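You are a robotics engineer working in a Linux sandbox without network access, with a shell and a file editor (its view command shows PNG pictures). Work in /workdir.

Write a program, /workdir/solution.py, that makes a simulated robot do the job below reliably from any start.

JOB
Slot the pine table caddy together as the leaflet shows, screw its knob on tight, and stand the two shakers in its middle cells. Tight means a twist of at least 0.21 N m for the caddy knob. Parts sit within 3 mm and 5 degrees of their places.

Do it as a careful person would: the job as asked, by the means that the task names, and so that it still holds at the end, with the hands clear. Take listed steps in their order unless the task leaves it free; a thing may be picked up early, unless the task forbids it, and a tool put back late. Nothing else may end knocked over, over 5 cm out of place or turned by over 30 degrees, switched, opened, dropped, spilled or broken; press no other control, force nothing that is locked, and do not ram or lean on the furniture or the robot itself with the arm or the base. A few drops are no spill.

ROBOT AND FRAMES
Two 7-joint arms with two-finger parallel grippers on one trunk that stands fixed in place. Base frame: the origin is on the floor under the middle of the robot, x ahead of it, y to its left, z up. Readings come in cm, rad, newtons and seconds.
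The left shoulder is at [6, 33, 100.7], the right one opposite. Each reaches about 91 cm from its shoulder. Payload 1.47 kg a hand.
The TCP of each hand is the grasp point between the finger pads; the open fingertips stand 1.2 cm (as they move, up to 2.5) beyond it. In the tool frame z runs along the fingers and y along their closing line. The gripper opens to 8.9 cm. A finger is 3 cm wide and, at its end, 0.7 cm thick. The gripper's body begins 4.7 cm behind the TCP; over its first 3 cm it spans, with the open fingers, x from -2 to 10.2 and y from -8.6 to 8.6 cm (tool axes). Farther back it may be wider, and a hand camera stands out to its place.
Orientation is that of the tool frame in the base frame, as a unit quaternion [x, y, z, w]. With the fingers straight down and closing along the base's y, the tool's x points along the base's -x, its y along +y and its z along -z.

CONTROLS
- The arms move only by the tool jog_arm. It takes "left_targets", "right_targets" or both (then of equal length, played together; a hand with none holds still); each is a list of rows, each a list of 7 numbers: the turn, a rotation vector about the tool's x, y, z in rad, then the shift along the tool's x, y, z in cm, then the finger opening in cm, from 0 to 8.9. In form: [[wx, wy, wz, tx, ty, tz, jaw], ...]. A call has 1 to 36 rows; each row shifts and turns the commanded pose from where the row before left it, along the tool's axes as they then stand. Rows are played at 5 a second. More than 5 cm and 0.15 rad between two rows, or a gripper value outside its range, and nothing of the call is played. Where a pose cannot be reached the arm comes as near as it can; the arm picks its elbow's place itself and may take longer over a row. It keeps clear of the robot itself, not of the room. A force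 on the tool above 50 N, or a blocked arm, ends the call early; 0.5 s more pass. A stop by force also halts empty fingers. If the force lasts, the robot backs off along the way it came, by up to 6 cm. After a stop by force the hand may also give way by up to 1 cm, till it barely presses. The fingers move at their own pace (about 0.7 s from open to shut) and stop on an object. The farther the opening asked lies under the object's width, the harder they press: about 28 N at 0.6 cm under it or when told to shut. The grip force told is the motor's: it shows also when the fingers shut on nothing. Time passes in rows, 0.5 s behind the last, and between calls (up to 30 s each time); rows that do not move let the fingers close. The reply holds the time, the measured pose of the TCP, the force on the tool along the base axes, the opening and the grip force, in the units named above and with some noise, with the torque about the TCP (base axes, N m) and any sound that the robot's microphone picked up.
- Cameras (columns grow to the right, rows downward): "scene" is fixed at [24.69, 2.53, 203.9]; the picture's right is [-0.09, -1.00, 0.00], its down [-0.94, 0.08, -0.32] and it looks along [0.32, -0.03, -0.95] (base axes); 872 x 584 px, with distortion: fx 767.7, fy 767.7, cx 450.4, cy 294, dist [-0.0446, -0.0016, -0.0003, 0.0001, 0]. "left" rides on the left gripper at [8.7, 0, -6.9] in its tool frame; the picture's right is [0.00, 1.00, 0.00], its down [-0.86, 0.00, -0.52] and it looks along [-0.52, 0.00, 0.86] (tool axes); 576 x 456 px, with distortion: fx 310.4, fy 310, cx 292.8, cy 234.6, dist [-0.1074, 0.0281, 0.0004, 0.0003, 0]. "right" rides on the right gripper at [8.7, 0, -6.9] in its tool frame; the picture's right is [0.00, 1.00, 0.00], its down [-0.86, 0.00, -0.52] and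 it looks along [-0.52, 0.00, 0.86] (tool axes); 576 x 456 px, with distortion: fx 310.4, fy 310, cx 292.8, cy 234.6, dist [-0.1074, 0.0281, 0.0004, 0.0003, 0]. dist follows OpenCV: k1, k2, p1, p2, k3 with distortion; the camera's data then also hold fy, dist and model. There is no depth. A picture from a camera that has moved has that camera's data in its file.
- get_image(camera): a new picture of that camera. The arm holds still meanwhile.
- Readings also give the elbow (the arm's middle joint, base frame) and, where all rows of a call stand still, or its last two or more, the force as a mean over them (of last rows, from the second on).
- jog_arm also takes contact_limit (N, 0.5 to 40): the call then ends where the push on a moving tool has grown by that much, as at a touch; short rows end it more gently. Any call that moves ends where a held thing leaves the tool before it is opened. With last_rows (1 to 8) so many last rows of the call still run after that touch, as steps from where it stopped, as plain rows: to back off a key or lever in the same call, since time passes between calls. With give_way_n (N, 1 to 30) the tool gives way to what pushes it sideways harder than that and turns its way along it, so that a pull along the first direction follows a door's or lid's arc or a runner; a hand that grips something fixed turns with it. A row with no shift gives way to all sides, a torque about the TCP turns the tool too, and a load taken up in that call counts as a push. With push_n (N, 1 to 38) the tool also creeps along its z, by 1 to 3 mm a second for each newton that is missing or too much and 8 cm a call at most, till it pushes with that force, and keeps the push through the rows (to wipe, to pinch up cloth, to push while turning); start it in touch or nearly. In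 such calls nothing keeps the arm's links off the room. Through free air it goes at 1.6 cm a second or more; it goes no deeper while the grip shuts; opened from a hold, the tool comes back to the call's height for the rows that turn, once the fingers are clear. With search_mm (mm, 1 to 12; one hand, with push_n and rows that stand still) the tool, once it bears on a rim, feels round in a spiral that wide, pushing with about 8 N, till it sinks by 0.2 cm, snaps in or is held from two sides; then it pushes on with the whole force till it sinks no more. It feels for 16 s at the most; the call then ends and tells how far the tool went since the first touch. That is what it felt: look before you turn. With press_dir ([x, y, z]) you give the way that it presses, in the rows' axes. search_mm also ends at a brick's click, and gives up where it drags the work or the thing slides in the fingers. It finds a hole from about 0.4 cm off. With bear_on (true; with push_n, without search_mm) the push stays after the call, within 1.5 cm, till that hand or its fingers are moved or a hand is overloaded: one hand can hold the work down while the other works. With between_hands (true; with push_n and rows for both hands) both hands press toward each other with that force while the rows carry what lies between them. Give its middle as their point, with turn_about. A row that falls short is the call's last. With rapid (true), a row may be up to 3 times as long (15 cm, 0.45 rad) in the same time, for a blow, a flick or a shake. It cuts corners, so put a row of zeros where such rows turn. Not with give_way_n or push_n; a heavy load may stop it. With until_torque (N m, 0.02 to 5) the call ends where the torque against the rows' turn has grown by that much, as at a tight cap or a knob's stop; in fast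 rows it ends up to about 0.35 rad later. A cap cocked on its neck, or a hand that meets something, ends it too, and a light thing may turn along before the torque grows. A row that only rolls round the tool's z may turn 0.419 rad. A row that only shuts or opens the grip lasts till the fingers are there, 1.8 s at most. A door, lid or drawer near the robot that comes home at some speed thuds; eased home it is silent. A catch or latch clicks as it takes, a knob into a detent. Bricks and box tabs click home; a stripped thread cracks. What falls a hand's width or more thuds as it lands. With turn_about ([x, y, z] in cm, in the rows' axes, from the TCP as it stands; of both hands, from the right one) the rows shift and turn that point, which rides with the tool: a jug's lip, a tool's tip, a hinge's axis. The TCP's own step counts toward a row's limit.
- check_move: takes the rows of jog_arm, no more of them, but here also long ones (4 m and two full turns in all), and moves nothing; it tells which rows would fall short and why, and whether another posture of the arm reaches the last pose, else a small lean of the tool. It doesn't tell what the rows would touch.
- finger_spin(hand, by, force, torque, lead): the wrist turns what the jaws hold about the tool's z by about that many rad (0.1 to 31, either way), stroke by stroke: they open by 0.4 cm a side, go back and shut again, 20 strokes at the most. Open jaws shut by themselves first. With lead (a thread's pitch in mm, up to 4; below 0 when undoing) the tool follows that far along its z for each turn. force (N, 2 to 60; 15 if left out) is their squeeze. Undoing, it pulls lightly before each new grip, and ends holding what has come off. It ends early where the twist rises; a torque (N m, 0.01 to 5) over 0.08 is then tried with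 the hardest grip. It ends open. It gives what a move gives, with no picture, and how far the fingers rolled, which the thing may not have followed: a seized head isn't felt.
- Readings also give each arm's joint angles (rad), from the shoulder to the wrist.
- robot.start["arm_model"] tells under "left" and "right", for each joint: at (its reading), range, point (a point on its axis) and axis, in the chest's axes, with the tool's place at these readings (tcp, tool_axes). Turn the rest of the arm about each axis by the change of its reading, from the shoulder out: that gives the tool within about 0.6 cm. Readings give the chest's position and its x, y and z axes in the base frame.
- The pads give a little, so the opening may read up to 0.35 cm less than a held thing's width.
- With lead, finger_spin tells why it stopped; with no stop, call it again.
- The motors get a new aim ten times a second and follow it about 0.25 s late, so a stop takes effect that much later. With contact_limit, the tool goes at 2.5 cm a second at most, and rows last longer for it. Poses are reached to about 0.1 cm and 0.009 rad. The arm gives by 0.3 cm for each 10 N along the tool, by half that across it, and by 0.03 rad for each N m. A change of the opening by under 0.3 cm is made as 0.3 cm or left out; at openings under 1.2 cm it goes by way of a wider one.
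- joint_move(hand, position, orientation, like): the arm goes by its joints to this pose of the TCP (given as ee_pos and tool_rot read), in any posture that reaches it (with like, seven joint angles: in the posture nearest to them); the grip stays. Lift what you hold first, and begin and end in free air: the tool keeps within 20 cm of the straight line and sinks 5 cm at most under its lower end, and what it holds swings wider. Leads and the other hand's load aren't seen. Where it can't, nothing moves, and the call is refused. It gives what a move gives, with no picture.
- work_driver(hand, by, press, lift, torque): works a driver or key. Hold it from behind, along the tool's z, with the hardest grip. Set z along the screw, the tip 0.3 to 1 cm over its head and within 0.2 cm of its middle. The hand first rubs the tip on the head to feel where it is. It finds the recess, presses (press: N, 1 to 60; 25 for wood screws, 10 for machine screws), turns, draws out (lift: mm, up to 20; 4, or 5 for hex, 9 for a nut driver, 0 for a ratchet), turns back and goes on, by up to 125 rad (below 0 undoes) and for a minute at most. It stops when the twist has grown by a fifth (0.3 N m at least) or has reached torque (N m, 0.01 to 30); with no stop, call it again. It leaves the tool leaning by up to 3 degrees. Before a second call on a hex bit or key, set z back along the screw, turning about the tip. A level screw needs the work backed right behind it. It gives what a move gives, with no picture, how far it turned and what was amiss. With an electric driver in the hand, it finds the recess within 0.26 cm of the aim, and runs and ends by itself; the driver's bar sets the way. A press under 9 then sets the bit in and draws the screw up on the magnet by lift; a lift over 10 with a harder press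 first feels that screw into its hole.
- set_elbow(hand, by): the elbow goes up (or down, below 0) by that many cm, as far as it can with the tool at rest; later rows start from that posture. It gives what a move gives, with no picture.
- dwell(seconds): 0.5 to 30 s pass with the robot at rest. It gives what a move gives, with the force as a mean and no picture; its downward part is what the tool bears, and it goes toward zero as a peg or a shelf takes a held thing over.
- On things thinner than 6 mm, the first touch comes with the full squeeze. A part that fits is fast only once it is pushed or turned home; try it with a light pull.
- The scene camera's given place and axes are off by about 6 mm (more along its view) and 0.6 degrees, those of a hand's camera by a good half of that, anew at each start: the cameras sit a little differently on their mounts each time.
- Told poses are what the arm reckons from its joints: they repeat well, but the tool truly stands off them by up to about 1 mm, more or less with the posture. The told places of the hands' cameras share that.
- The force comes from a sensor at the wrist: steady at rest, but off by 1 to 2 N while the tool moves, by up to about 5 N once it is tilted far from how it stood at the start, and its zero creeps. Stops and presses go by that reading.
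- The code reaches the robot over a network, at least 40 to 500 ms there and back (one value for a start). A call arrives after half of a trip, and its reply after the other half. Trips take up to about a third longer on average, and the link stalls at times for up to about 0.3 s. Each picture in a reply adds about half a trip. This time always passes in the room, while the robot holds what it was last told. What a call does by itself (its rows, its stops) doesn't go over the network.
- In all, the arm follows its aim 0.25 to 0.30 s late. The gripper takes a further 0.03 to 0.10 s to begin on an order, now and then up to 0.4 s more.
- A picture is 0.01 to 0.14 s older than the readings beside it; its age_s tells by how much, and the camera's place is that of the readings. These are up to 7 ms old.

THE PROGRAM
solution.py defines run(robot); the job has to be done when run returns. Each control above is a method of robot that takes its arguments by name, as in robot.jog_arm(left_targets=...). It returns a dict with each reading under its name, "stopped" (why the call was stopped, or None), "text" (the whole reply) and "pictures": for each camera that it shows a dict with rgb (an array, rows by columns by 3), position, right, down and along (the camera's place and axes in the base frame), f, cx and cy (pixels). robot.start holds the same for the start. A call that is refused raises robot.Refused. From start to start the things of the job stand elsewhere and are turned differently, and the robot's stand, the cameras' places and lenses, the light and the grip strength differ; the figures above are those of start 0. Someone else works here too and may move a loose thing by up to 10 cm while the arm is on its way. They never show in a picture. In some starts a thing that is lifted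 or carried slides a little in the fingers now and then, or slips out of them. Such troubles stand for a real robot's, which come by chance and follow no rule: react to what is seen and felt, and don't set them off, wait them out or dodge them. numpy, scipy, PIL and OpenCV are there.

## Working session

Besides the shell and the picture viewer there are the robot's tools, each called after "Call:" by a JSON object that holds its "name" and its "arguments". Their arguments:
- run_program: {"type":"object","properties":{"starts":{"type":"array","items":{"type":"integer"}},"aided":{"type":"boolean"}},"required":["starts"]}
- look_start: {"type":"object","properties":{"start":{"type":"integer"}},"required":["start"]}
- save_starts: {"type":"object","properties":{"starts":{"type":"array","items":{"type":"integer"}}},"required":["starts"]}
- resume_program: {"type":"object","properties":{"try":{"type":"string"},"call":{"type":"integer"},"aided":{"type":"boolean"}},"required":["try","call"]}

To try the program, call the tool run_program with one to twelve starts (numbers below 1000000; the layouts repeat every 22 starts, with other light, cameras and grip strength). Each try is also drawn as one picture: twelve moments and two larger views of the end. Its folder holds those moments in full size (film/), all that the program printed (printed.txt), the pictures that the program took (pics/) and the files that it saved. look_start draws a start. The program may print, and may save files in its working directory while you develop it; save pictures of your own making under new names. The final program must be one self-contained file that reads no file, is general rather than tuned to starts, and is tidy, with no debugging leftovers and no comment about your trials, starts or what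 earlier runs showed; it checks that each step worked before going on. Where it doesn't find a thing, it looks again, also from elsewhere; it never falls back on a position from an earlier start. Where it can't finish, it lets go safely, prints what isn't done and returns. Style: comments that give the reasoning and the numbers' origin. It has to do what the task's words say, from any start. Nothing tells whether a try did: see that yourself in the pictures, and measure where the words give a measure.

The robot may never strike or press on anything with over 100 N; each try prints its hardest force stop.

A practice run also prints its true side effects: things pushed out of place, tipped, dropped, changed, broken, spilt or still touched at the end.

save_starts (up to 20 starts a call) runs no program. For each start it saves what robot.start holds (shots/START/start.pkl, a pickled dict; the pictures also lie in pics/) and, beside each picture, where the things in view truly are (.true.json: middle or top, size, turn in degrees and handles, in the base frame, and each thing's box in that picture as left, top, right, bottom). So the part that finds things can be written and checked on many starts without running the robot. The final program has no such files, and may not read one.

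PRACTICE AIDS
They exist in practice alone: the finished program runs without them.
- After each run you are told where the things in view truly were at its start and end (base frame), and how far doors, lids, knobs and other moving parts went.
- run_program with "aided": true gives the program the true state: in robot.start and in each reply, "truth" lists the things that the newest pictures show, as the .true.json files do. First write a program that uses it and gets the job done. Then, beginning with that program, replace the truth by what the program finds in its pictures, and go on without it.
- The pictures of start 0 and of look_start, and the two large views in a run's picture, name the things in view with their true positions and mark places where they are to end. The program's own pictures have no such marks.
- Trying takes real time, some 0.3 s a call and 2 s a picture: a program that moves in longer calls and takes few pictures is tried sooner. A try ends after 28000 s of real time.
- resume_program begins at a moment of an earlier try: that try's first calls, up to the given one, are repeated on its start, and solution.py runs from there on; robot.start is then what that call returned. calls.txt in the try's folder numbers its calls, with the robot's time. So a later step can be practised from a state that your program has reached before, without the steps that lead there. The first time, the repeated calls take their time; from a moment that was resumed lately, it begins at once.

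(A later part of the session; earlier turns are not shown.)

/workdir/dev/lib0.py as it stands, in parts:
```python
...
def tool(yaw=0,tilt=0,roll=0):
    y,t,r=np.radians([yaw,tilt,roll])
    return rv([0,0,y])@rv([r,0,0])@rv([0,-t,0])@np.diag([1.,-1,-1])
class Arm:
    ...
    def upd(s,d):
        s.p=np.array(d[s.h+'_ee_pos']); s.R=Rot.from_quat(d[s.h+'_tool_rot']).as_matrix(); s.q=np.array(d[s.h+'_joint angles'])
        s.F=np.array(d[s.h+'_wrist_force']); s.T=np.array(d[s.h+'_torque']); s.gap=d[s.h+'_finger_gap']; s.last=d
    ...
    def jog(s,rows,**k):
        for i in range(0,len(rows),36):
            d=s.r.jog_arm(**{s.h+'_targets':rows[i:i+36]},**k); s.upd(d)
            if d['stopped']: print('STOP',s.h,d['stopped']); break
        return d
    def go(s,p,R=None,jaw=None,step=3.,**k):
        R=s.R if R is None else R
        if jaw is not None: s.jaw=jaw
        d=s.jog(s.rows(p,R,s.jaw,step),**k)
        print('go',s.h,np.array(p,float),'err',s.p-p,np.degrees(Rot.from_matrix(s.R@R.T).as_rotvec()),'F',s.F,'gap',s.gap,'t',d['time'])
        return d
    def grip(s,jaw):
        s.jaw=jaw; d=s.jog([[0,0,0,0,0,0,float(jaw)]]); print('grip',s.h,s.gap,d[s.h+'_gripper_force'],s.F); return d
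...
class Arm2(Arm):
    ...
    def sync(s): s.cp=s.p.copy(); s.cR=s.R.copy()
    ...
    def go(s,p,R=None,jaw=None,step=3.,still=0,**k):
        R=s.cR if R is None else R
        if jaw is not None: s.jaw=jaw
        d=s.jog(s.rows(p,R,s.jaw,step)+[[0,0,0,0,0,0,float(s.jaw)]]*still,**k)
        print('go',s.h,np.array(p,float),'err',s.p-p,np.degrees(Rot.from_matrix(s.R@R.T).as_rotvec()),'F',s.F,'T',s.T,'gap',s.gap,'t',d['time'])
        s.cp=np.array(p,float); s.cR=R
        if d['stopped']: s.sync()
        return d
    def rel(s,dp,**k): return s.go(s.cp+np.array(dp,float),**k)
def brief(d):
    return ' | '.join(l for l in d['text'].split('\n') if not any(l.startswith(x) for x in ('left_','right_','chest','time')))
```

Call:
{"name": "resume_program", "arguments": {"try": "004_start12", "call": 104, "aided": true}}

```text
start 12: the program ran to its end; ended at 280 s after 44 calls; force stops 0; side effects: none; picture: runs/006_start12/film.png
truly, at the start (base frame, cm): caddy floor middle [74.0, 9.0, 79.7], turned -90.0 degrees; side rail middle [69.0, 35.0, 78.0], turned 0.0 degrees; side rail middle [69.0, 29.0, 78.0], turned 0.0 degrees; cross board middle [74.5, -8.4, 78.2], turned 0.0 degrees; cross board middle [74.5, -13.6, 78.2], turned 0.0 degrees; cross board middle [74.5, -18.8, 78.2], turned 0.0 degrees; cross board middle [74.5, -24.0, 78.2], turned 0.0 degrees; middle rail middle [69.0, 41.0, 78.8], turned 0.0 degrees; salt shaker middle [59.7, -1.4, 79.5], turned -142.0 degrees; pepper shaker middle [65.7, -30.5, 78.3], turned -33.0 degrees; caddy knob middle [56.3, -23.6, 76.1], turned 118.0 degrees
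truly, at the end (base frame, cm): caddy floor middle [62.3, 9.8, 79.7], turned -90.0 degrees; side rail middle [55.5, 9.8, 77.9], turned -90.0 degrees; side rail middle [69.1, 9.8, 77.9], turned -90.0 degrees; cross board middle [62.4, 19.9, 79.1], turned 0.0 degrees; cross board middle [62.3, 13.1, 79.1], turned 0.0 degrees; cross board middle [62.3, 6.3, 79.1], turned 0.0 degrees; cross board middle [62.3, -0.5, 79.1], turned 0.0 degrees; middle rail middle [62.3, 9.7, 79.7], turned -90.0 degrees; salt shaker middle [55.1, -14.0, 79.5], turned -142.0 degrees; pepper shaker middle [65.7, -30.5, 78.3], turned -33.0 degrees; caddy knob middle [58.7, -23.1, 78.3], turned 179.0 degrees; short board rack middle [74.5, -16.4, 75.7], turned -89.0 degrees; long board rack middle [69.0, 35.0, 75.7], turned -90.0 degrees; green cutting board middle [69.0, 9.0, 74.1], turned -90.0 degrees
[2.269, -4.712] | stopped in row 16 (left hand): the force on the tool changed by as much as was asked; the commanded pose now lies on the row's line, as far along as the tool got
[('caddy floor', [62.3, 9.8, 79.7], -90.0, 0), ('middle rail', [62.3, 9.7, 79.7], -90.0, 0)]
grip left 3.47 0.1 [0.4 0.  0. ]
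go left [62.34  9.75 92.63] err [-0.04  0.13 -0.04] [ 0.08 -0.08  0.01] F [ 0.2  0.  -0.2] T [0.01 0.02 0.  ] gap 3.47 t 252.6
[('caddy floor', [62.3, 9.8, 79.7], -90.0, 0), ('cross board', [62.4, 19.9, 79.1], 0.0, 0), ('cross board', [62.3, 13.1, 79.1], 0.0, 0), ('cross board', [62.3, 6.3, 79.1], 0.0, 0), ('cross board', [62.3, -0.5, 79.1], 0.0, 0), ('middle rail', [62.3, 9.7, 79.7], -90.0, 0)]
go left [ 55.  35. 100.] err [-0.08  0.15 -0.05] [-0.38 -0.04  0.17] F [ 0.   0.  -0.3] T [ 0.02 -0.01 -0.01] gap 3.47 t 256.7
go right [ 57.24 -25.37  88.  ] err [ 0.03 -0.    0.15] [-0.34 -0.17  0.17] F [ 0.1 -0.2  0. ] T [0.03 0.01 0.01] gap 6.0 t 260.4
go right [ 57.33 -25.54  77.5 ] err [ 0.11 -0.14  0.11] [-0.34 -0.17  0.17] F [ 0.  -0.1  0. ] T [0.01 0.   0.  ] gap 6.0 t 262.8
[('caddy knob', [56.3, -23.6, 76.1], 119.0, 86)]
grip right 3.07 27.7 [ 0.  -0.2  0. ]
go right [ 57.33 -25.54  91.5 ] err [0.07 0.   0.15] [-0.34 -0.17  0.17] F [ 0.2 -0.3 -0.8] T [0.03 0.01 0.  ] gap 3.07 t 266.8
[('caddy knob', [56.3, -23.5, 90.1], 112.0, 86)]
go right [ 56. -24.  92.] err [ 0.   -0.02  0.02] [ 0.  -0.1  0. ] F [ 0.4 -0.3 -2.1] T [ 0.02 -0.18  0.05] gap 3.07 t 271.7
[('caddy knob', [57.5, -24.1, 89.6], 179.0, 4)]
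go right [ 57. -23.  82.] err [ 0.12 -0.03  0.05] [-0.01 -0.18 -0.16] F [ 0.5 -0.1 -1.9] T [ 0.01 -0.15  0.02] gap 3.07 t 273.7
STOP right stopped in row 6 (right hand): the force on the tool changed by as much as was asked; the commanded pose now lies on the row's line, as far along as the tool got
go right [ 57. -23.  79.] err [ 0.08 -0.08  1.75] [-0.01 -0.1  -0.16] F [ 0.1 -0.1 -1.3] T [ 0.01 -0.16  0.02] gap 3.07 t 275.7
right joints allow a turn about the tool's z of: [0.0, -6.283] | stopped in row 6 (right hand): the force on the tool changed by as much as was asked; the commanded pose now lies on the row's line, as far along as the tool got
[('caddy knob', [58.5, -23.1, 78.4], 179.0, 3)]
grip right 5.95 0.0 [ 0.4  0.  -1.4]
[('caddy knob', [58.7, -23.1, 78.3], 179.0, 0)]
go right [ 53.08 -23.08  88.75] err [-0.04 -0.03 -0.02] [-0.07  0.    0.09] F [ 0.6 -0.2 -1.3] T [ 0.02 -0.18  0.03] gap 5.95 t 279.8
[('caddy knob', [58.7, -23.1, 78.3], 179.0, 0)]
```

```bash
cd /workdir; head -n 34 runs/006_start12/printed.txt | cut -c1-600; tail -n 5 runs/006_start12/calls.txt; ls runs/006_start12/pics | tr '\n' ' '
```

```text
['stopped', 'text', 'time', 'left_ee_pos', 'left_tool_rot', 'left_wrist_force', 'left_torque', 'left_finger_gap', 'left_gripper_force', 'left_joint angles', 'left_elbow', 'right_ee_pos', 'right_tool_rot', 'right_wrist_force', 'right_torque', 'right_finger_gap', 'right_gripper_force', 'right_joint angles', 'right_elbow', "right joints allow a turn about the tool's z of", 'chest position', 'chest axes', 'truth', 'pictures', 'arm_model']
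go right [64.5 -0.4 90. ] err [0.05 0.02 0.08] [-0.23 -0.21 -0.02] F [-0.4 -0.5  0. ] T [ 0.06 -0.06  0.02] gap 0.0 t 198.1
go right [65.5 -0.4 88. ] err [ 0.01 -0.05 -0.07] [-0.23  0.02 -0.02] F [ 0.2 -0.1 -0.7] T [-0.01  0.02  0.  ] gap 0.0 t 199.3
STOP right stopped in row 8 (right hand): the force on the tool changed by as much as was asked; the commanded pose now lies on the row's line, as far along as the tool got
go right [65.5 -0.4 84. ] err [0.03 0.01 0.9 ] [-0.11 -0.21 -0.01] F [-0.2 -0.5  0.3] T [0.03 0.   0.01] gap 0.0 t 201.9
go right [65.53 -0.39 87.9 ] err [-0.01 -0.03 -0.09] [-0.12  0.11  0.1 ] F [ 0.  -0.4 -0.4] T [ 0.04 -0.03  0.01] gap 0.0 t 203.7
go right [65.5  6.4 88. ] err [ 0.03 -0.11  0.03] [ 0.    0.11 -0.  ] F [ 0.  -0.4 -0.4] T [ 0.05 -0.02  0.  ] gap 0.0 t 205.9
STOP right stopped in row 8 (right hand): the force on the tool changed by as much as was asked; the commanded pose now lies on the row's line, as far along as the tool got
go right [65.5  6.4 84. ] err [ 0.04 -0.04  0.77] [ 0.22 -0.11  0.13] F [-0.1 -0.3  0.4] T [0.03 0.01 0.01] gap 0.0 t 208.7
go right [65.54  6.36 87.77] err [-0.07 -0.05 -0.12] [-0.11  0.23 -0.01] F [ 0.  -0.3 -0.3] T [ 0.05 -0.02  0.01] gap 0.0 t 210.5
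go right [65.5 13.2 88. ] err [-0.29 -0.22 -0.28] [-0.11  0.11 -0.01] F [ 0.4 -0.2 -0.3] T [0.03 0.05 0.01] gap 0.0 t 212.1
STOP right stopped in row 8 (right hand): the force on the tool changed by as much as was asked; the commanded pose now lies on the row's line, as far along as the tool got
go right [65.5 13.2 84. ] err [-0.12 -0.03  0.78] [-0.23  0.34 -0.02] F [-0.1 -0.3  0. ] T [ 0.05 -0.01  0.01] gap 0.0 t 214.7
go right [65.38 13.17 87.78] err [-0.14 -0.17 -0.02] [ 0.23 -0.23  0.02] F [-0.2 -0.3  0.3] T [ 0.05 -0.03  0.01] gap 0.0 t 215.9
go right [ 55. -25. 100.] err [-0.03 -0.04  0.04] [-0.23 -0.28 -0.04] F [ 0.1  0.  -0.5] T [-0.01 -0.03  0.  ] gap 8.88 t 219.8
go left [65.5 19.9 90. ] err [ 0.01  0.   -0.03] [-0.04  0.13  0.46] F [-0.1  0.4 -0.3] T [-0.04 -0.01 -0.03] gap 0.0 t 222.1
STOP left stopped in row 12 (left hand): the force on the tool changed by as much as was asked; the commanded pose now lies on the row's line, as far along as the tool got
go left [65.5 19.9 84. ] err [ 0.04 -0.01  0.78] [-0.03  0.02  0.34] F [-0.5  0.2  0.6] T [ 0.01 -0.03  0.  ] gap 0.0 t 225.6
go left [65.54 19.89 92.78] err [-0.06  0.02  0.01] [-0.01  0.    0.11] F [ 0.2 -0.2 -0.3] T [0.03 0.02 0.  ] gap 0.0 t 227.0
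[('caddy floor', [62.4, 9.8, 79.7], -90.0, 0), ('side rail', [55.7, 9.8, 77.9], -90.0, 0), ('side rail', [69.3, 9.8, 77.9], -90.0, 0), ('cross board', [62.5, 20.0, 79.1], 0.0, 0), ('cross board', [62.5, 13.2, 79.1], 0.0, 0), ('cross board', [62.5, 6.4, 79.1], 0.0, 0), ('cross board', [62.5, -0.4, 79.1], 0.0, 0)]
go left [69. 41. 92.] err [ 0.03 -0.07  0.02] [ 0.13 -0.04 -0.09] F [ 0.   0.1 -0.7] T [-0.01 -0.03 -0.01] gap 3.47 t 230.7
go left [69.  41.  81.7] err [0.   0.06 0.03] [ 0.13 -0.04 -0.09] F [-0.4  0.3 -0.3] T [-0.02 -0.06 -0.02] gap 3.47 t 233.9
grip left 1.41 27.4 [-0.4  0.1 -0.5]
go left [69. 41. 93.] err [-0.01  0.02  0.  ] [ 0.13 -0.04 -0.09] F [ 0.   0.  -1.6] T [ 0.01 -0.03 -0.01] gap 1.41 t 236.9
go left [62.4  9.8 93. ] err [-0.11  0.1  -0.12] [ 0.13 -0.07 -0.4 ] F [-0.2  0.2 -1.4] T [-0.04 -0.02  0.01] gap 1.41 t 240.6
go left [62.4  9.8 91.9] err [-0.13  0.04 -0.1 ] [ 0.21 -0.12 -0.23] F [ 0.3 -0.1 -1.6] T [ 0.    0.04 -0.01] gap 1.41 t 242.0
[('caddy floor', [62.4, 9.8, 79.7], -90.0, 0), ('middle rail', [62.2, 9.8, 88.9], -90.0, 0)]
go left [62.4  9.8 89.5] err [-0.14  0.02 -0.11] [ 0.21 -0.12 -0.23] F [ 0.2  0.4 -1.5] T [-0.06 -0.01  0.  ] gap 1.41 t 245.1
left joints allow a turn about the tool's z of: [2.269, -4.538]
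STOP left stopped in row 16 (left hand): the force on the tool changed by as much as was asked; the commanded pose now lies on the row's line, as far along as the tool got
go left [62.4  9.8 81.9] err [-0.06 -0.05  0.73] [ 0.21 -0.12 -0.23] F [ 0.5  0.  -0.3] T [ 0.06  0.   -0.05] gap 1.41 t 249.3
left joints allow a turn about the tool's z of: [2.269, -4.712] | stopped in row 16 (left hand): the force on the tool changed by as much as was asked; the commanded pose now lies on the row's line, as far along as the tool got
[('caddy floor', [62.3, 9.8, 79.7], -90.0, 0), ('middle rail', [62.3, 9.7, 79.7], -90.0, 0)]
grip left 3.47 0.1 [0.4 0.  0. ]
144 276.0 s get_image
145 277.6 s jog_arm
146 277.8 s get_image
147 279.8 s jog_arm
148 280.1 s get_image
149_left.json 149_left.png 157_left.json 157_left.png 160_left.json 160_left.png 163_left.json 163_left.png 168_right.json 168_right.png 171_right.json 171_right.png 174_right.json 174_right.png 177_right.json 177_right.png 179_right.json 179_right.png 181_right.json 181_right.png 
```

View /workdir/runs/006_start12/film.png

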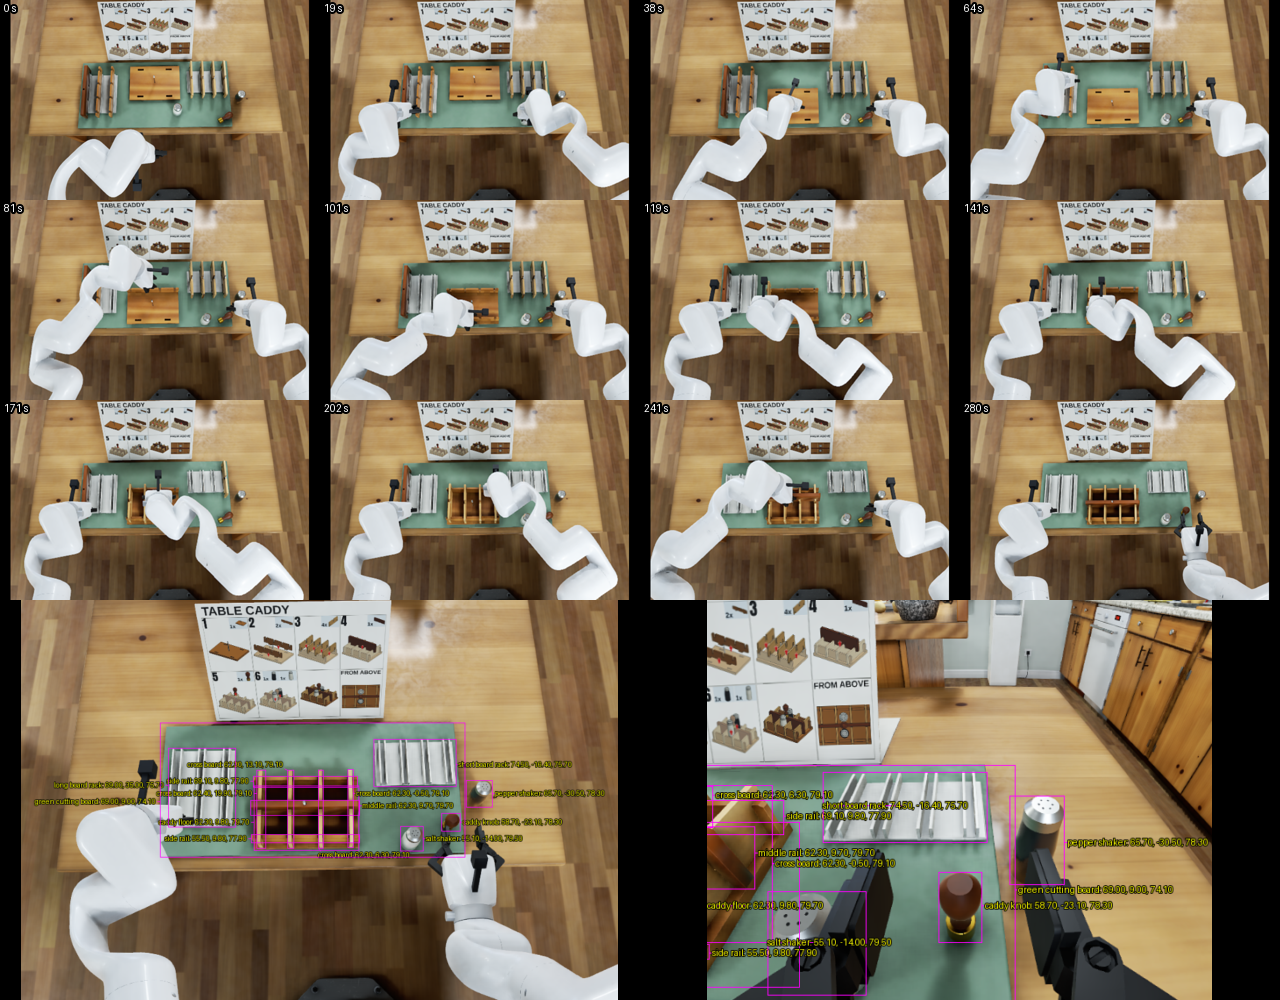

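```bash
cd /workdir; cat > dev/e5.py <<'E'
def run(robot):
    L=Arm2(robot,'left'); Rr=Arm2(robot,'right')
    def tr(c,*names):
        print([(t['name'],t['centre'],t['yaw'],t['tilt']) for t in robot.get_image(camera=c)['truth'] if any(n in t['name'] for n in names)])
    Z=np.array([0,0,1.])
    Rr.go([58.7,-23.1,92],tool(0,0),jaw=6,still=2); Rr.go([58.7,-23.1,81.3],step=2,still=2); Rr.grip(0); Rr.rel([0,0,14],still=2); tr('right','knob')
    Rr.go([62.3,9.8,93.5],tool(40,0),still=3); Rr.rel([0,0,-1.6],still=3)
    L.go([58,24,84],tool(-70,60),jaw=8.9,still=2); tr('left','knob','floor'); tr('right','knob','floor')
    d=Rr.rel([0,0,-2],step=.2,contact_limit=3); print(brief(d)); tr('left','knob','floor')
    d=Rr.jog([[0,0,0,0,0,0,0.]]*5,push_n=6,search_mm=3); print(brief(d),Rr.p,Rr.F); Rr.sync(); tr('left','knob','floor')
    d=Rr.jog([[0,0,.3,0,0,0,0.]]*8,push_n=5); print(brief(d),Rr.p,Rr.F,Rr.T); Rr.sync(); tr('left','knob','floor')
    for i in range(4):
        d=robot.finger_spin(hand='right',by=12,force=15,torque=0.3,lead=1.0); Rr.upd(d); print(brief(d),Rr.p,Rr.F,Rr.T,Rr.gap,d['time']); tr('left','knob','floor')
E
cat dev/lib0.py dev/e5.py > solution.py
```

```text
(no output)
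```

Call:
{"name": "resume_program", "arguments": {"try": "006_start12", "call": 148, "aided": true}}

```text
start 12: the program ran to its end; ended at 348 s after 24 calls; force stops 0; side effects: none; picture: runs/007_start12/film.png
truly, at the start (base frame, cm): caddy floor middle [74.0, 9.0, 79.7], turned -90.0 degrees; side rail middle [69.0, 35.0, 78.0], turned 0.0 degrees; side rail middle [69.0, 29.0, 78.0], turned 0.0 degrees; cross board middle [74.5, -8.4, 78.2], turned 0.0 degrees; cross board middle [74.5, -13.6, 78.2], turned 0.0 degrees; cross board middle [74.5, -18.8, 78.2], turned 0.0 degrees; cross board middle [74.5, -24.0, 78.2], turned 0.0 degrees; middle rail middle [69.0, 41.0, 78.8], turned 0.0 degrees; salt shaker middle [59.7, -1.4, 79.5], turned -142.0 degrees; pepper shaker middle [65.7, -30.5, 78.3], turned -33.0 degrees; caddy knob middle [56.3, -23.6, 76.1], turned 118.0 degrees
truly, at the end (base frame, cm): caddy floor middle [62.4, 9.8, 79.7], turned -90.0 degrees; side rail middle [55.6, 9.8, 77.9], turned -90.0 degrees; side rail middle [69.2, 9.8, 77.9], turned -90.0 degrees; cross board middle [62.4, 20.0, 79.1], turned 0.0 degrees; cross board middle [62.4, 13.2, 79.1], turned 0.0 degrees; cross board middle [62.3, 6.4, 79.1], turned 0.0 degrees; cross board middle [62.3, -0.4, 79.1], turned 0.0 degrees; middle rail middle [62.3, 9.8, 79.7], turned -90.0 degrees; salt shaker middle [55.1, -14.0, 79.5], turned -142.0 degrees; pepper shaker middle [65.7, -30.5, 78.3], turned -33.0 degrees; caddy knob middle [61.9, 4.7, 84.7], turned 83.0 degrees; long board rack middle [69.0, 35.0, 75.7], turned -90.0 degrees; green cutting board middle [69.0, 9.0, 74.1], turned -90.0 degrees; short board rack middle [74.5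, -16.4, 75.7], turned -89.0 degrees; leaflet middle [96.7, 11.5, 86.8], turned -90.0 degrees
.4 -1. ] T [0.05 0.02 0.  ] gap 3.07 t 293.5
go right [62.3  9.8 91.9] err [-0.13 -0.9   0.03] [ 0.    0.   -0.99] F [ 0.3 -0.2 -0.7] T [0.02 0.04 0.  ] gap 3.07 t 295.1
go left [58. 24. 84.] err [-0.09  0.06 -0.04] [0.3  0.09 0.1 ] F [ 0.3 -0.1 -0.6] T [-0.04  0.02 -0.02] gap 8.83 t 298.7
[('caddy floor', [62.4, 9.8, 79.7], -90.0, 0), ('caddy knob', [62.3, 9.0, 88.9], -139.0, 0)]
[('caddy floor', [62.4, 9.8, 79.7], -90.0, 0), ('caddy knob', [62.3, 9.0, 88.9], -139.0, 0)]
STOP right stopped in row 5 (right hand): the force on the tool changed by as much as was asked; the commanded pose now lies on the row's line, as far along as the tool got
go right [62.3  9.8 89.9] err [-0.15 -0.88  1.56] [ 0.    0.   -0.99] F [ 0.3 -0.3  0. ] T [0.05 0.01 0.01] gap 3.07 t 301.3
right joints allow a turn about the tool's z of: [3.142, -3.142] | stopped in row 5 (right hand): the force on the tool changed by as much as was asked; the commanded pose now lies on the row's line, as far along as the tool got
[('caddy floor', [62.4, 9.8, 79.7], -90.0, 0), ('caddy knob', [62.3, 9.0, 88.4], -139.0, 0)]
right joints allow a turn about the tool's z of: [3.142, -3.142] | the right tool went since the first touch: [0.05, 0.27, -0.11] [62.22  9.16 91.36] [-1.5 -0.3  4.8]
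[('caddy floor', [62.4, 9.8, 79.7], -90.0, 0), ('caddy knob', [62.4, 9.3, 88.4], -134.0, 0)]
right joints allow a turn about the tool's z of: [0.698, -5.585] [62.27  9.05 91.32] [-0.7  0.5  4. ] [0.06 0.06 0.01]
[('caddy floor', [62.4, 9.8, 79.7], -90.0, 0), ('caddy knob', [62.3, 8.9, 88.4], 88.0, 1)]
fingers rolled: 0.0 | strokes: 0 | stopped: the grip shut on nothing [62.29  8.99 91.01] [ 0.1 -0.3  0.1] [0.04 0.01 0.  ] 0.0 338.9
[('caddy floor', [62.4, 9.8, 79.7], -90.0, 0), ('caddy knob', [61.9, 4.7, 84.7], 83.0, 86)]
fingers rolled: 0.0 | strokes: 0 | stopped: the jaws are shut, and hold nothing [62.29  8.99 91.01] [ 0.1 -0.3 -0.1] [0.04 0.01 0.  ] 0.0 341.7
[('caddy floor', [62.4, 9.8, 79.7], -90.0, 0), ('caddy knob', [61.9, 4.7, 84.7], 83.0, 86)]
fingers rolled: 0.0 | strokes: 0 | stopped: the jaws are shut, and hold nothing [62.29  8.99 91.01] [ 0.  -0.4  0. ] [0.05 0.   0.  ] 0.0 344.4
[('caddy floor', [62.4, 9.8, 79.7], -90.0, 0), ('caddy knob', [61.9, 4.7, 84.7], 83.0, 86)]
fingers rolled: 0.0 | strokes: 0 | stopped: the jaws are shut, and hold nothing [62.29  8.99 91.01] [ 0.1 -0.3  0. ] [0.05 0.01 0.01] 0.0 347.1
[('caddy floor', [62.4, 9.8, 79.7], -90.0, 0), ('caddy knob', [61.9, 4.7, 84.7], 83.0, 86)]
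```

```bash
cd /workdir; cat runs/007_start12/printed.txt | cut -c1-700; ls runs/007_start12/pics | grep png | tr '\n' ' '
```

```text
go right [ 58.7 -23.1  92. ] err [ 0.06 -0.05  0.07] [ 0.11  0.11 -0.11] F [ 0.3 -0.2  0. ] T [0.03 0.05 0.  ] gap 5.95 t 283.7
go right [ 58.7 -23.1  81.3] err [-0.01 -0.04  0.02] [ 0.11  0.11 -0.11] F [ 0.2 -0.2  0.1] T [0.02 0.02 0.  ] gap 5.95 t 286.1
grip right 3.07 27.7 [ 0.2 -0.1  0.2]
go right [ 58.7 -23.1  95.3] err [ 0.01 -0.01  0.07] [ 0.11  0.11 -0.11] F [ 0.3 -0.3 -0.8] T [0.04 0.04 0.  ] gap 3.07 t 289.7
[('caddy knob', [58.9, -23.2, 92.3], -178.0, 0)]
go right [62.3  9.8 93.5] err [-0.15 -0.92  0.01] [-0.15  0.07 -0.85] F [ 0.2 -0.4 -1. ] T [0.05 0.02 0.  ] gap 3.07 t 293.5
go right [62.3  9.8 91.9] err [-0.13 -0.9   0.03] [ 0.    0.   -0.99] F [ 0.3 -0.2 -0.7] T [0.02 0.04 0.  ] gap 3.07 t 295.1
go left [58. 24. 84.] err [-0.09  0.06 -0.04] [0.3  0.09 0.1 ] F [ 0.3 -0.1 -0.6] T [-0.04  0.02 -0.02] gap 8.83 t 298.7
[('caddy floor', [62.4, 9.8, 79.7], -90.0, 0), ('caddy knob', [62.3, 9.0, 88.9], -139.0, 0)]
[('caddy floor', [62.4, 9.8, 79.7], -90.0, 0), ('caddy knob', [62.3, 9.0, 88.9], -139.0, 0)]
STOP right stopped in row 5 (right hand): the force on the tool changed by as much as was asked; the commanded pose now lies on the row's line, as far along as the tool got
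go right [62.3  9.8 89.9] err [-0.15 -0.88  1.56] [ 0.    0.   -0.99] F [ 0.3 -0.3  0. ] T [0.05 0.01 0.01] gap 3.07 t 301.3
right joints allow a turn about the tool's z of: [3.142, -3.142] | stopped in row 5 (right hand): the force on the tool changed by as much as was asked; the commanded pose now lies on the row's line, as far along as the tool got
[('caddy floor', [62.4, 9.8, 79.7], -90.0, 0), ('caddy knob', [62.3, 9.0, 88.4], -139.0, 0)]
right joints allow a turn about the tool's z of: [3.142, -3.142] | the right tool went since the first touch: [0.05, 0.27, -0.11] [62.22  9.16 91.36] [-1.5 -0.3  4.8]
[('caddy floor', [62.4, 9.8, 79.7], -90.0, 0), ('caddy knob', [62.4, 9.3, 88.4], -134.0, 0)]
right joints allow a turn about the tool's z of: [0.698, -5.585] [62.27  9.05 91.32] [-0.7  0.5  4. ] [0.06 0.06 0.01]
[('caddy floor', [62.4, 9.8, 79.7], -90.0, 0), ('caddy knob', [62.3, 8.9, 88.4], 88.0, 1)]
fingers rolled: 0.0 | strokes: 0 | stopped: the grip shut on nothing [62.29  8.99 91.01] [ 0.1 -0.3  0.1] [0.04 0.01 0.  ] 0.0 338.9
[('caddy floor', [62.4, 9.8, 79.7], -90.0, 0), ('caddy knob', [61.9, 4.7, 84.7], 83.0, 86)]
fingers rolled: 0.0 | strokes: 0 | stopped: the jaws are shut, and hold nothing [62.29  8.99 91.01] [ 0.1 -0.3 -0.1] [0.04 0.01 0.  ] 0.0 341.7
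[('caddy floor', [62.4, 9.8, 79.7], -90.0, 0), ('caddy knob', [61.9, 4.7, 84.7], 83.0, 86)]
fingers rolled: 0.0 | strokes: 0 | stopped: the jaws are shut, and hold nothing [62.29  8.99 91.01] [ 0.  -0.4  0. ] [0.05 0.   0.  ] 0.0 344.4
[('caddy floor', [62.4, 9.8, 79.7], -90.0, 0), ('caddy knob', [61.9, 4.7, 84.7], 83.0, 86)]
fingers rolled: 0.0 | strokes: 0 | stopped: the jaws are shut, and hold nothing [62.29  8.99 91.01] [ 0.1 -0.3  0. ] [0.05 0.01 0.01] 0.0 347.1
[('caddy floor', [62.4, 9.8, 79.7], -90.0, 0), ('caddy knob', [61.9, 4.7, 84.7], 83.0, 86)]
183_right.png 189_right.png 193_left.png 194_right.png 197_left.png 200_left.png 202_left.png 205_left.png 207_left.png 209_left.png 211_left.png 
```

```bash
cd /workdir
cat > dev/e5.py <<'E'
def run(robot):
    L=Arm2(robot,'left'); Rr=Arm2(robot,'right')
    def tr(c,*names):
        T=[t for t in robot.get_image(camera=c)['truth'] if any(n in t['name'] for n in names)]
        print([(t['name'],t['centre'],t['yaw'],t['tilt']) for t in T]); return {t['name']:np.array(t['centre']) for t in T}
    Z=np.array([0,0,1.])
    Rr.go([58.7,-23.1,92],tool(0,0),jaw=6,still=2); Rr.go([58.8,-23.15,81.3],step=2,still=2); Rr.grip(0); Rr.rel([0,0,13]); Rr.go([60,-7.5,94]); Rr.go([60,-7.5,82]); Rr.rel([0,0,-1.5],step=.3,contact_limit=2); Rr.grip(5); Rr.rel([0,0,13],still=1); k=tr('right','knob')['caddy knob']
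    Rr.go([52,-20,98],tool(30,60),jaw=8.9)
    L.go([k[0],k[1],95],tool(-40,0),jaw=5,still=2); L.go([k[0],k[1],81.3],step=2,still=2); L.grip(0); L.rel([0,0,13]); L.go([62.3,9.8,92.3],still=3)
    Rr.go([56,-3,88],tool(60,60),still=2)
    T=tr('right','knob','floor'); e=T['caddy floor']-T['caddy knob']; L.rel([e[0],e[1],0],still=2); tr('right','knob','floor'); tr('left','knob')
    d=L.rel([0,0,-2.5],step=.2,contact_limit=3); print(brief(d)); tr('right','knob','floor')
    d=L.jog([[0,0,0,0,0,0,0.]]*5,push_n=6,search_mm=3); print(brief(d),L.p,L.F); L.sync(); tr('right','knob','floor')
    d=L.jog([[0,0,.3,0,0,0,0.]]*8,push_n=5); print(brief(d),L.p,L.F,L.T); L.sync(); tr('right','knob','floor')
    for i in range(4):
        d=robot.finger_spin(hand='left',by=12,force=15,torque=0.3,lead=1.0); L.upd(d); print(brief(d),L.p,L.F,L.T,L.gap,d['time']); tr('right','knob','floor')
E
cat dev/lib0.py dev/e5.py > solution.py
```

```text
(no output)
```

Call:
{"name": "resume_program", "arguments": {"try": "006_start12", "call": 148, "aided": true}}

```text
start 12: the program ran to its end; ended at 352 s after 35 calls; force stops 0; side effects: none; picture: runs/008_start12/film.png
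truly, at the start (base frame, cm): caddy floor middle [74.0, 9.0, 79.7], turned -90.0 degrees; side rail middle [69.0, 35.0, 78.0], turned 0.0 degrees; side rail middle [69.0, 29.0, 78.0], turned 0.0 degrees; cross board middle [74.5, -8.4, 78.2], turned 0.0 degrees; cross board middle [74.5, -13.6, 78.2], turned 0.0 degrees; cross board middle [74.5, -18.8, 78.2], turned 0.0 degrees; cross board middle [74.5, -24.0, 78.2], turned 0.0 degrees; middle rail middle [69.0, 41.0, 78.8], turned 0.0 degrees; salt shaker middle [59.7, -1.4, 79.5], turned -142.0 degrees; pepper shaker middle [65.7, -30.5, 78.3], turned -33.0 degrees; caddy knob middle [56.3, -23.6, 76.1], turned 118.0 degrees
truly, at the end (base frame, cm): caddy floor middle [62.4, 9.8, 79.7], turned -90.0 degrees; side rail middle [55.5, 9.8, 77.9], turned -90.0 degrees; side rail middle [69.1, 9.8, 77.9], turned -90.0 degrees; cross board middle [62.4, 20.0, 79.1], turned 0.0 degrees; cross board middle [62.3, 13.2, 79.1], turned 0.0 degrees; cross board middle [62.3, 6.4, 79.1], turned 0.0 degrees; cross board middle [62.3, -0.4, 79.1], turned 0.0 degrees; middle rail middle [62.3, 9.8, 79.7], turned -90.0 degrees; pepper shaker middle [65.7, -30.5, 78.3], turned -33.0 degrees; caddy knob middle [59.0, -9.6, 76.1], turned 151.0 degrees; long board rack middle [69.0, 35.0, 75.7], turned -90.0 degrees; green cutting board middle [69.0, 9.0, 74.1], turned -90.0 degrees; short board rack middle [74.5, -16.4, 75.7], turned -89.0 degrees; leaflet middle [96.7, 11.5, 86.8], turned -90.0 degrees
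 3.04 28.2 [ 0.2 -0.1 -0.2]
STOP left stopped in row 5 (left hand): the held thing left the tool; the commanded pose is now the measured one
go left [60.2 -7.5 94.3] err [ 0.06 -0.02 -0.66] [0.15 0.07 0.01] F [ 0.   0.5 -0.4] T [-0.06  0.01  0.01] gap 0.0 t 311.8
go left [62.3  9.8 92.3] err [-0.02 -0.05  0.04] [0. 0. 0.] F [ 0.3  0.4 -0.3] T [-0.06  0.05  0.  ] gap 0.0 t 314.4
go right [56. -3. 88.] err [ 0.02 -0.05 -0.07] [-0.32 -0.07  0.1 ] F [ 0.  -0.3 -1.4] T [ 0.18 -0.1   0.01] gap 8.88 t 317.1
[('caddy floor', [62.4, 9.8, 79.7], -90.0, 0), ('caddy knob', [59.0, -9.6, 76.1], 151.0, 86)]
go left [65.7 29.2 92.3] err [0.02 0.06 0.03] [0. 0. 0.] F [ 0.1  0.3 -0.8] T [-0.03  0.02  0.  ] gap 0.0 t 320.2
[('caddy floor', [62.4, 9.8, 79.7], -90.0, 0), ('caddy knob', [59.0, -9.6, 76.1], 151.0, 86)]
[('caddy knob', [59.0, -9.6, 76.1], 151.0, 86)]
go left [65.7 29.2 89.8] err [0.   0.02 0.  ] [0. 0. 0.] F [-0.2  0.1 -0.5] T [ 0.   -0.02  0.01] gap 0.0 t 324.4
left joints allow a turn about the tool's z of: [2.269, -4.189]
[('caddy floor', [62.4, 9.8, 79.7], -90.0, 0), ('caddy knob', [59.0, -9.6, 76.1], 151.0, 86)]
left joints allow a turn about the tool's z of: [2.269, -4.363] [65.69 29.27 81.88] [ 0.   0.6 -0.4]
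[('caddy floor', [62.4, 9.8, 79.7], -90.0, 0), ('caddy knob', [59.0, -9.6, 76.1], 151.0, 86)]
left joints allow a turn about the tool's z of: [0.0, -6.283] [65.75 28.78 80.14] [-0.6 -0.5 -0.4] [ 0.   -0.08  0.01]
[('caddy floor', [62.4, 9.8, 79.7], -90.0, 0), ('caddy knob', [59.0, -9.6, 76.1], 151.0, 86)]
fingers rolled: 0.0 | strokes: 0 | stopped: the jaws are shut, and hold nothing [65.72 29.16 80.  ] [-0.2  0.3 -0.5] [-0.04 -0.03 -0.01] 0.0 343.1
[('caddy floor', [62.4, 9.8, 79.7], -90.0, 0), ('caddy knob', [59.0, -9.6, 76.1], 151.0, 86)]
fingers rolled: 0.0 | strokes: 0 | stopped: the jaws are shut, and hold nothing [65.72 29.07 80.  ] [-0.1  0.5 -0.2] [-0.07 -0.01  0.  ] 0.0 345.8
[('caddy floor', [62.4, 9.8, 79.7], -90.0, 0), ('caddy knob', [59.0, -9.6, 76.1], 151.0, 86)]
fingers rolled: 0.0 | strokes: 0 | stopped: the jaws are shut, and hold nothing [65.72 29.07 80.  ] [ 0.1  0.4 -0.3] [-0.06  0.01  0.  ] 0.0 348.5
[('caddy floor', [62.4, 9.8, 79.7], -90.0, 0), ('caddy knob', [59.0, -9.6, 76.1], 151.0, 86)]
fingers rolled: 0.0 | strokes: 0 | stopped: the jaws are shut, and hold nothing [65.73 28.98 80.01] [ 0.2  0.5 -0.1] [-0.06  0.03  0.  ] 0.0 351.2
[('caddy floor', [62.4, 9.8, 79.7], -90.0, 0), ('caddy knob', [59.0, -9.6, 76.1], 151.0, 86)]
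```

```bash
cd /workdir; head -n 20 runs/008_start12/printed.txt | cut -c1-400; sed -n 148,166p runs/008_start12/calls.txt | tr '\n' ';'
```

```text
go right [ 58.7 -23.1  92. ] err [0.01 0.   0.06] [ 0.11 -0.23  0.  ] F [ 0.3 -0.2 -0.1] T [0.02 0.05 0.  ] gap 5.95 t 283.7
go right [ 58.8  -23.15  81.3 ] err [-0.02 -0.04  0.02] [ 0.11 -0.23  0.  ] F [ 0.  -0.1  0. ] T [ 0.01 -0.01  0.01] gap 5.95 t 286.1
grip right 3.07 27.7 [ 0.  -0.1  0. ]
go right [ 58.8  -23.15  94.3 ] err [-0.03 -0.02  0.09] [ 0.11  0.   -0.11] F [ 0.1 -0.3 -0.6] T [0.03 0.01 0.  ] gap 3.07 t 289.3
go right [60.  -7.5 94. ] err [ 0.02 -0.02  0.01] [ 0.    0.   -0.11] F [ 0.4 -0.5 -0.8] T [0.06 0.03 0.  ] gap 3.07 t 291.3
go right [60.  -7.5 82. ] err [0.07 0.   0.04] [ 0.11 -0.11 -0.11] F [ 0.1 -0.3 -0.4] T [0.04 0.   0.  ] gap 3.07 t 293.1
STOP right stopped in row 4 (right hand): the force on the tool changed by as much as was asked; the commanded pose now lies on the row's line, as far along as the tool got
go right [60.  -7.5 80.5] err [0.06 0.02 0.86] [ 0.11 -0.11 -0.11] F [0.5 0.  0. ] T [0.02 0.   0.01] gap 3.07 t 294.8
grip right 5.04 0.1 [ 0.3 -0.2 -0.1]
go right [60.06 -7.48 94.36] err [0.03 0.01 0.03] [0. 0. 0.] F [ 0.1 -0.2 -0.3] T [0.03 0.01 0.  ] gap 5.04 t 298.3
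[('caddy knob', [60.2, -7.5, 78.3], -178.0, 0)]
go right [ 52. -20.  98.] err [-0.04  0.02 -0.07] [-0.27  0.06  0.1 ] F [ 0.1 -0.1 -1.2] T [ 0.1  -0.15  0.02] gap 8.88 t 301.8
go left [60.2 -7.5 95. ] err [ 0.   -0.01 -0.03] [0.15 0.07 0.01] F [ 0.1  0.4 -0.5] T [-0.06  0.02  0.  ] gap 4.96 t 306.0
go left [60.2 -7.5 81.3] err [ 0.03  0.05 -0.06] [0.15 0.07 0.01] F [ 0.2  0.3 -0.6] T [-0.05  0.02  0.  ] gap 4.96 t 308.6
grip left 3.04 28.2 [ 0.2 -0.1 -0.2]
STOP left stopped in row 5 (left hand): the held thing left the tool; the commanded pose is now the measured one
go left [60.2 -7.5 94.3] err [ 0.06 -0.02 -0.66] [0.15 0.07 0.01] F [ 0.   0.5 -0.4] T [-0.06  0.01  0.01] gap 0.0 t 311.8
go left [62.3  9.8 92.3] err [-0.02 -0.05  0.04] [0. 0. 0.] F [ 0.3  0.4 -0.3] T [-0.06  0.05  0.  ] gap 0.0 t 314.4
go right [56. -3. 88.] err [ 0.02 -0.05 -0.07] [-0.32 -0.07  0.1 ] F [ 0.  -0.3 -1.4] T [ 0.18 -0.1   0.01] gap 8.88 t 317.1
[('caddy floor', [62.4, 9.8, 79.7], -90.0, 0), ('caddy knob', [59.0, -9.6, 76.1], 151.0, 86)]
148 279.6 s get_image;149 283.7 s jog_arm;150 286.1 s jog_arm;151 287.5 s jog_arm;152 289.3 s jog_arm;153 291.3 s jog_arm;154 293.1 s jog_arm;155 294.8 s jog_arm;156 296.1 s jog_arm;157 298.3 s jog_arm;158 298.6 s get_image;159 301.8 s jog_arm;160 306.0 s jog_arm;161 308.6 s jog_arm;162 310.0 s jog_arm;163 311.8 s jog_arm;164 314.4 s jog_arm;165 317.1 s jog_arm;166 317.4 s get_image;
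```

View /workdir/runs/008_start12/film.png

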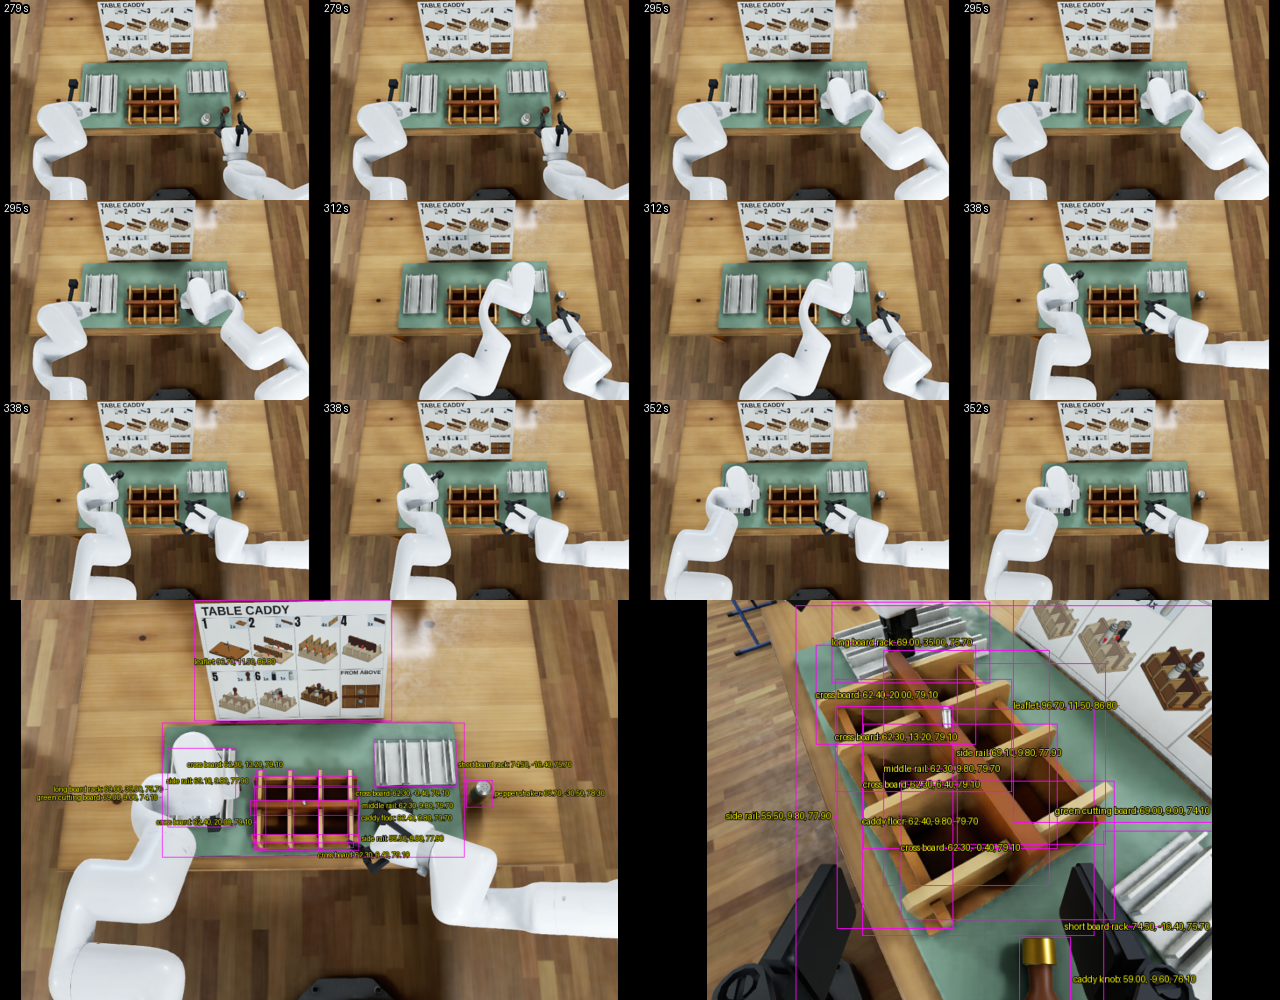

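```bash
cd /workdir
cat > dev/e5.py <<'E'
def run(robot):
    L=Arm2(robot,'left'); Rr=Arm2(robot,'right')
    def tr(c,*names):
        T=[t for t in robot.get_image(camera=c)['truth'] if any(n in t['name'] for n in names)]
        print([(t['name'],t['centre'],t['yaw'],t['tilt']) for t in T]); return {t['name']:np.array(t['centre']) for t in T}
    Z=np.array([0,0,1.]); k=[60.2,-7.5]
    L.go([k[0],k[1],95],tool(-40,0),jaw=5,still=2); L.go([k[0],k[1],80.8],step=2,still=2); L.grip(0); L.rel([0,0,12],step=2); 
    if L.gap<1: return
    L.go([62.3,9.8,91.8],still=3)
    if L.gap<1: return
    Rr.go([56,-3,88],tool(60,60),still=2)
    T=tr('right','knob','floor'); e=T['caddy floor']-T['caddy knob']; L.rel([e[0],e[1],0],still=2); tr('right','knob','floor'); tr('left','knob')
    d=L.rel([0,0,-2.5],step=.2,contact_limit=3); print(brief(d)); tr('right','knob','floor')
    d=L.jog([[0,0,0,0,0,0,0.]]*5,push_n=6,search_mm=3); print(brief(d),L.p,L.F); L.sync(); tr('right','knob','floor')
    d=L.jog([[0,0,.3,0,0,0,0.]]*7,push_n=5); print(brief(d),L.p,L.F,L.T); L.sync(); tr('right','knob','floor')
    for i in range(4):
        d=robot.finger_spin(hand='left',by=12,force=15,torque=0.3,lead=1.0); L.upd(d); print(brief(d),L.p,L.F,L.T,L.gap,d['time']); tr('right','knob','floor')
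E
cat dev/lib0.py dev/e5.py > solution.py
```

```text
(no output)
```

Call:
{"name": "resume_program", "arguments": {"try": "008_start12", "call": 159, "aided": true}}

```text
start 12: the program ran to its end; ended at 550 s after 24 calls; force stops 0; side effects: none; picture: runs/009_start12/film.png
truly, at the start (base frame, cm): caddy floor middle [74.0, 9.0, 79.7], turned -90.0 degrees; side rail middle [69.0, 35.0, 78.0], turned 0.0 degrees; side rail middle [69.0, 29.0, 78.0], turned 0.0 degrees; cross board middle [74.5, -8.4, 78.2], turned 0.0 degrees; cross board middle [74.5, -13.6, 78.2], turned 0.0 degrees; cross board middle [74.5, -18.8, 78.2], turned 0.0 degrees; cross board middle [74.5, -24.0, 78.2], turned 0.0 degrees; middle rail middle [69.0, 41.0, 78.8], turned 0.0 degrees; salt shaker middle [59.7, -1.4, 79.5], turned -142.0 degrees; pepper shaker middle [65.7, -30.5, 78.3], turned -33.0 degrees; caddy knob middle [56.3, -23.6, 76.1], turned 118.0 degrees
truly, at the end (base frame, cm): caddy floor middle [62.1, 9.9, 79.7], turned 0.0 degrees; side rail middle [62.1, 3.1, 77.9], turned 0.0 degrees; side rail middle [62.1, 16.7, 77.9], turned 0.0 degrees; cross board middle [51.9, 10.0, 79.1], turned 90.0 degrees; cross board middle [58.7, 9.9, 79.1], turned 90.0 degrees; cross board middle [65.5, 9.8, 79.1], turned 90.0 degrees; cross board middle [72.3, 9.8, 79.1], turned 90.0 degrees; middle rail middle [62.1, 9.9, 79.7], turned -1.0 degrees; salt shaker middle [55.1, -14.0, 79.5], turned -142.0 degrees; pepper shaker middle [65.7, -30.5, 78.3], turned -33.0 degrees; caddy knob middle [62.1, 9.9, 86.9], turned -107.0 degrees; green cutting board middle [69.0, 9.0, 74.1], turned -90.0 degrees; short board rack middle [74.5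, -16.4, 75.7], turned -89.0 degrees; long board rack middle [69.0, 35.0, 75.7], turned -90.0 degrees; leaflet middle [96.7, 11.5, 86.8], turned -90.0 degrees
  ] gap 3.04 t 312.0
go left [62.3  9.8 91.8] err [-0.07  0.01 -0.1 ] [ 0.11 -0.04  0.01] F [-0.2  0.3 -1.2] T [-0.03 -0.03 -0.01] gap 3.04 t 314.6
go right [56. -3. 88.] err [0.04 0.04 0.1 ] [ 0.11  0.13 -0.09] F [ 0.1 -0.3 -1.5] T [ 0.2  -0.09  0.02] gap 8.88 t 317.2
[('caddy floor', [62.4, 9.8, 79.7], -90.0, 0), ('caddy knob', [62.2, 9.8, 89.3], -178.0, 0)]
go left [62.5  9.8 91.8] err [-0.06  0.02 -0.11] [ 0.11 -0.04  0.01] F [-0.1  0.3 -0.9] T [-0.04 -0.01  0.  ] gap 3.04 t 319.1
[('caddy floor', [62.4, 9.8, 79.7], -90.0, 0), ('caddy knob', [62.4, 9.8, 89.0], -176.0, 0)]
[('caddy knob', [62.4, 9.8, 89.0], -176.0, 0)]
STOP left stopped in row 6 (left hand): the force on the tool changed by as much as was asked; the commanded pose now lies on the row's line, as far along as the tool got
go left [62.5  9.8 89.3] err [-0.07  0.03  1.67] [ 0.11 -0.04  0.01] F [ 0.3  0.6 -1.2] T [-0.08  0.05  0.01] gap 3.04 t 322.0
left joints allow a turn about the tool's z of: [2.618, -3.84] | stopped in row 6 (left hand): the force on the tool changed by as much as was asked; the commanded pose now lies on the row's line, as far along as the tool got
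[('caddy floor', [62.4, 9.8, 79.7], -90.0, 0), ('caddy knob', [62.4, 9.8, 88.3], -176.0, 0)]
left joints allow a turn about the tool's z of: [2.618, -3.84] | the left tool went since the first touch: [-0.29, -0.28, -0.03] [62.21  9.52 90.13] [ 1.3 -2.4  4.6]
[('caddy floor', [62.2, 9.5, 79.7], -89.0, 0), ('caddy knob', [62.2, 9.5, 87.5], -176.0, 0)]
left joints allow a turn about the tool's z of: [0.524, -5.934] [62.12  9.65 90.09] [-1.  -0.7  5.1] [-0.17  0.04  0.03]
[('caddy floor', [62.1, 9.7, 79.7], -89.0, 0), ('caddy knob', [62.1, 9.7, 87.5], 64.0, 0)]
fingers rolled: 12.008 | strokes: 5 [62.03  9.62 89.98] [-0.1  0.4 -0.1] [-0.05 -0.02  0.01] 4.51 393.0
[('caddy floor', [62.1, 9.7, 79.7], -89.0, 0), ('caddy knob', [62.1, 9.7, 87.3], 96.0, 0)]
fingers rolled: 12.008 | strokes: 5 [62.12  9.75 89.91] [-0.4  0.4 -0.4] [-0.05 -0.07  0.  ] 4.51 443.0
[('caddy floor', [62.1, 9.7, 79.7], -89.0, 0), ('caddy knob', [62.1, 9.7, 87.1], 129.0, 0)]
fingers rolled: 12.008 | strokes: 5 [62.17  9.69 89.7 ] [-0.4  0.4 -0.4] [-0.05 -0.06  0.01] 4.51 493.6
[('caddy floor', [62.2, 9.8, 79.7], -94.0, 0), ('caddy knob', [62.2, 9.8, 86.9], 163.0, 0)]
fingers rolled: 12.008 | strokes: 6 [62.23  9.89 89.63] [-0.1  0.3 -0.4] [-0.04 -0.01  0.  ] 4.51 549.9
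[('caddy floor', [62.1, 9.9, 79.7], 0.0, 0), ('caddy knob', [62.1, 9.9, 86.9], -107.0, 0)]
```

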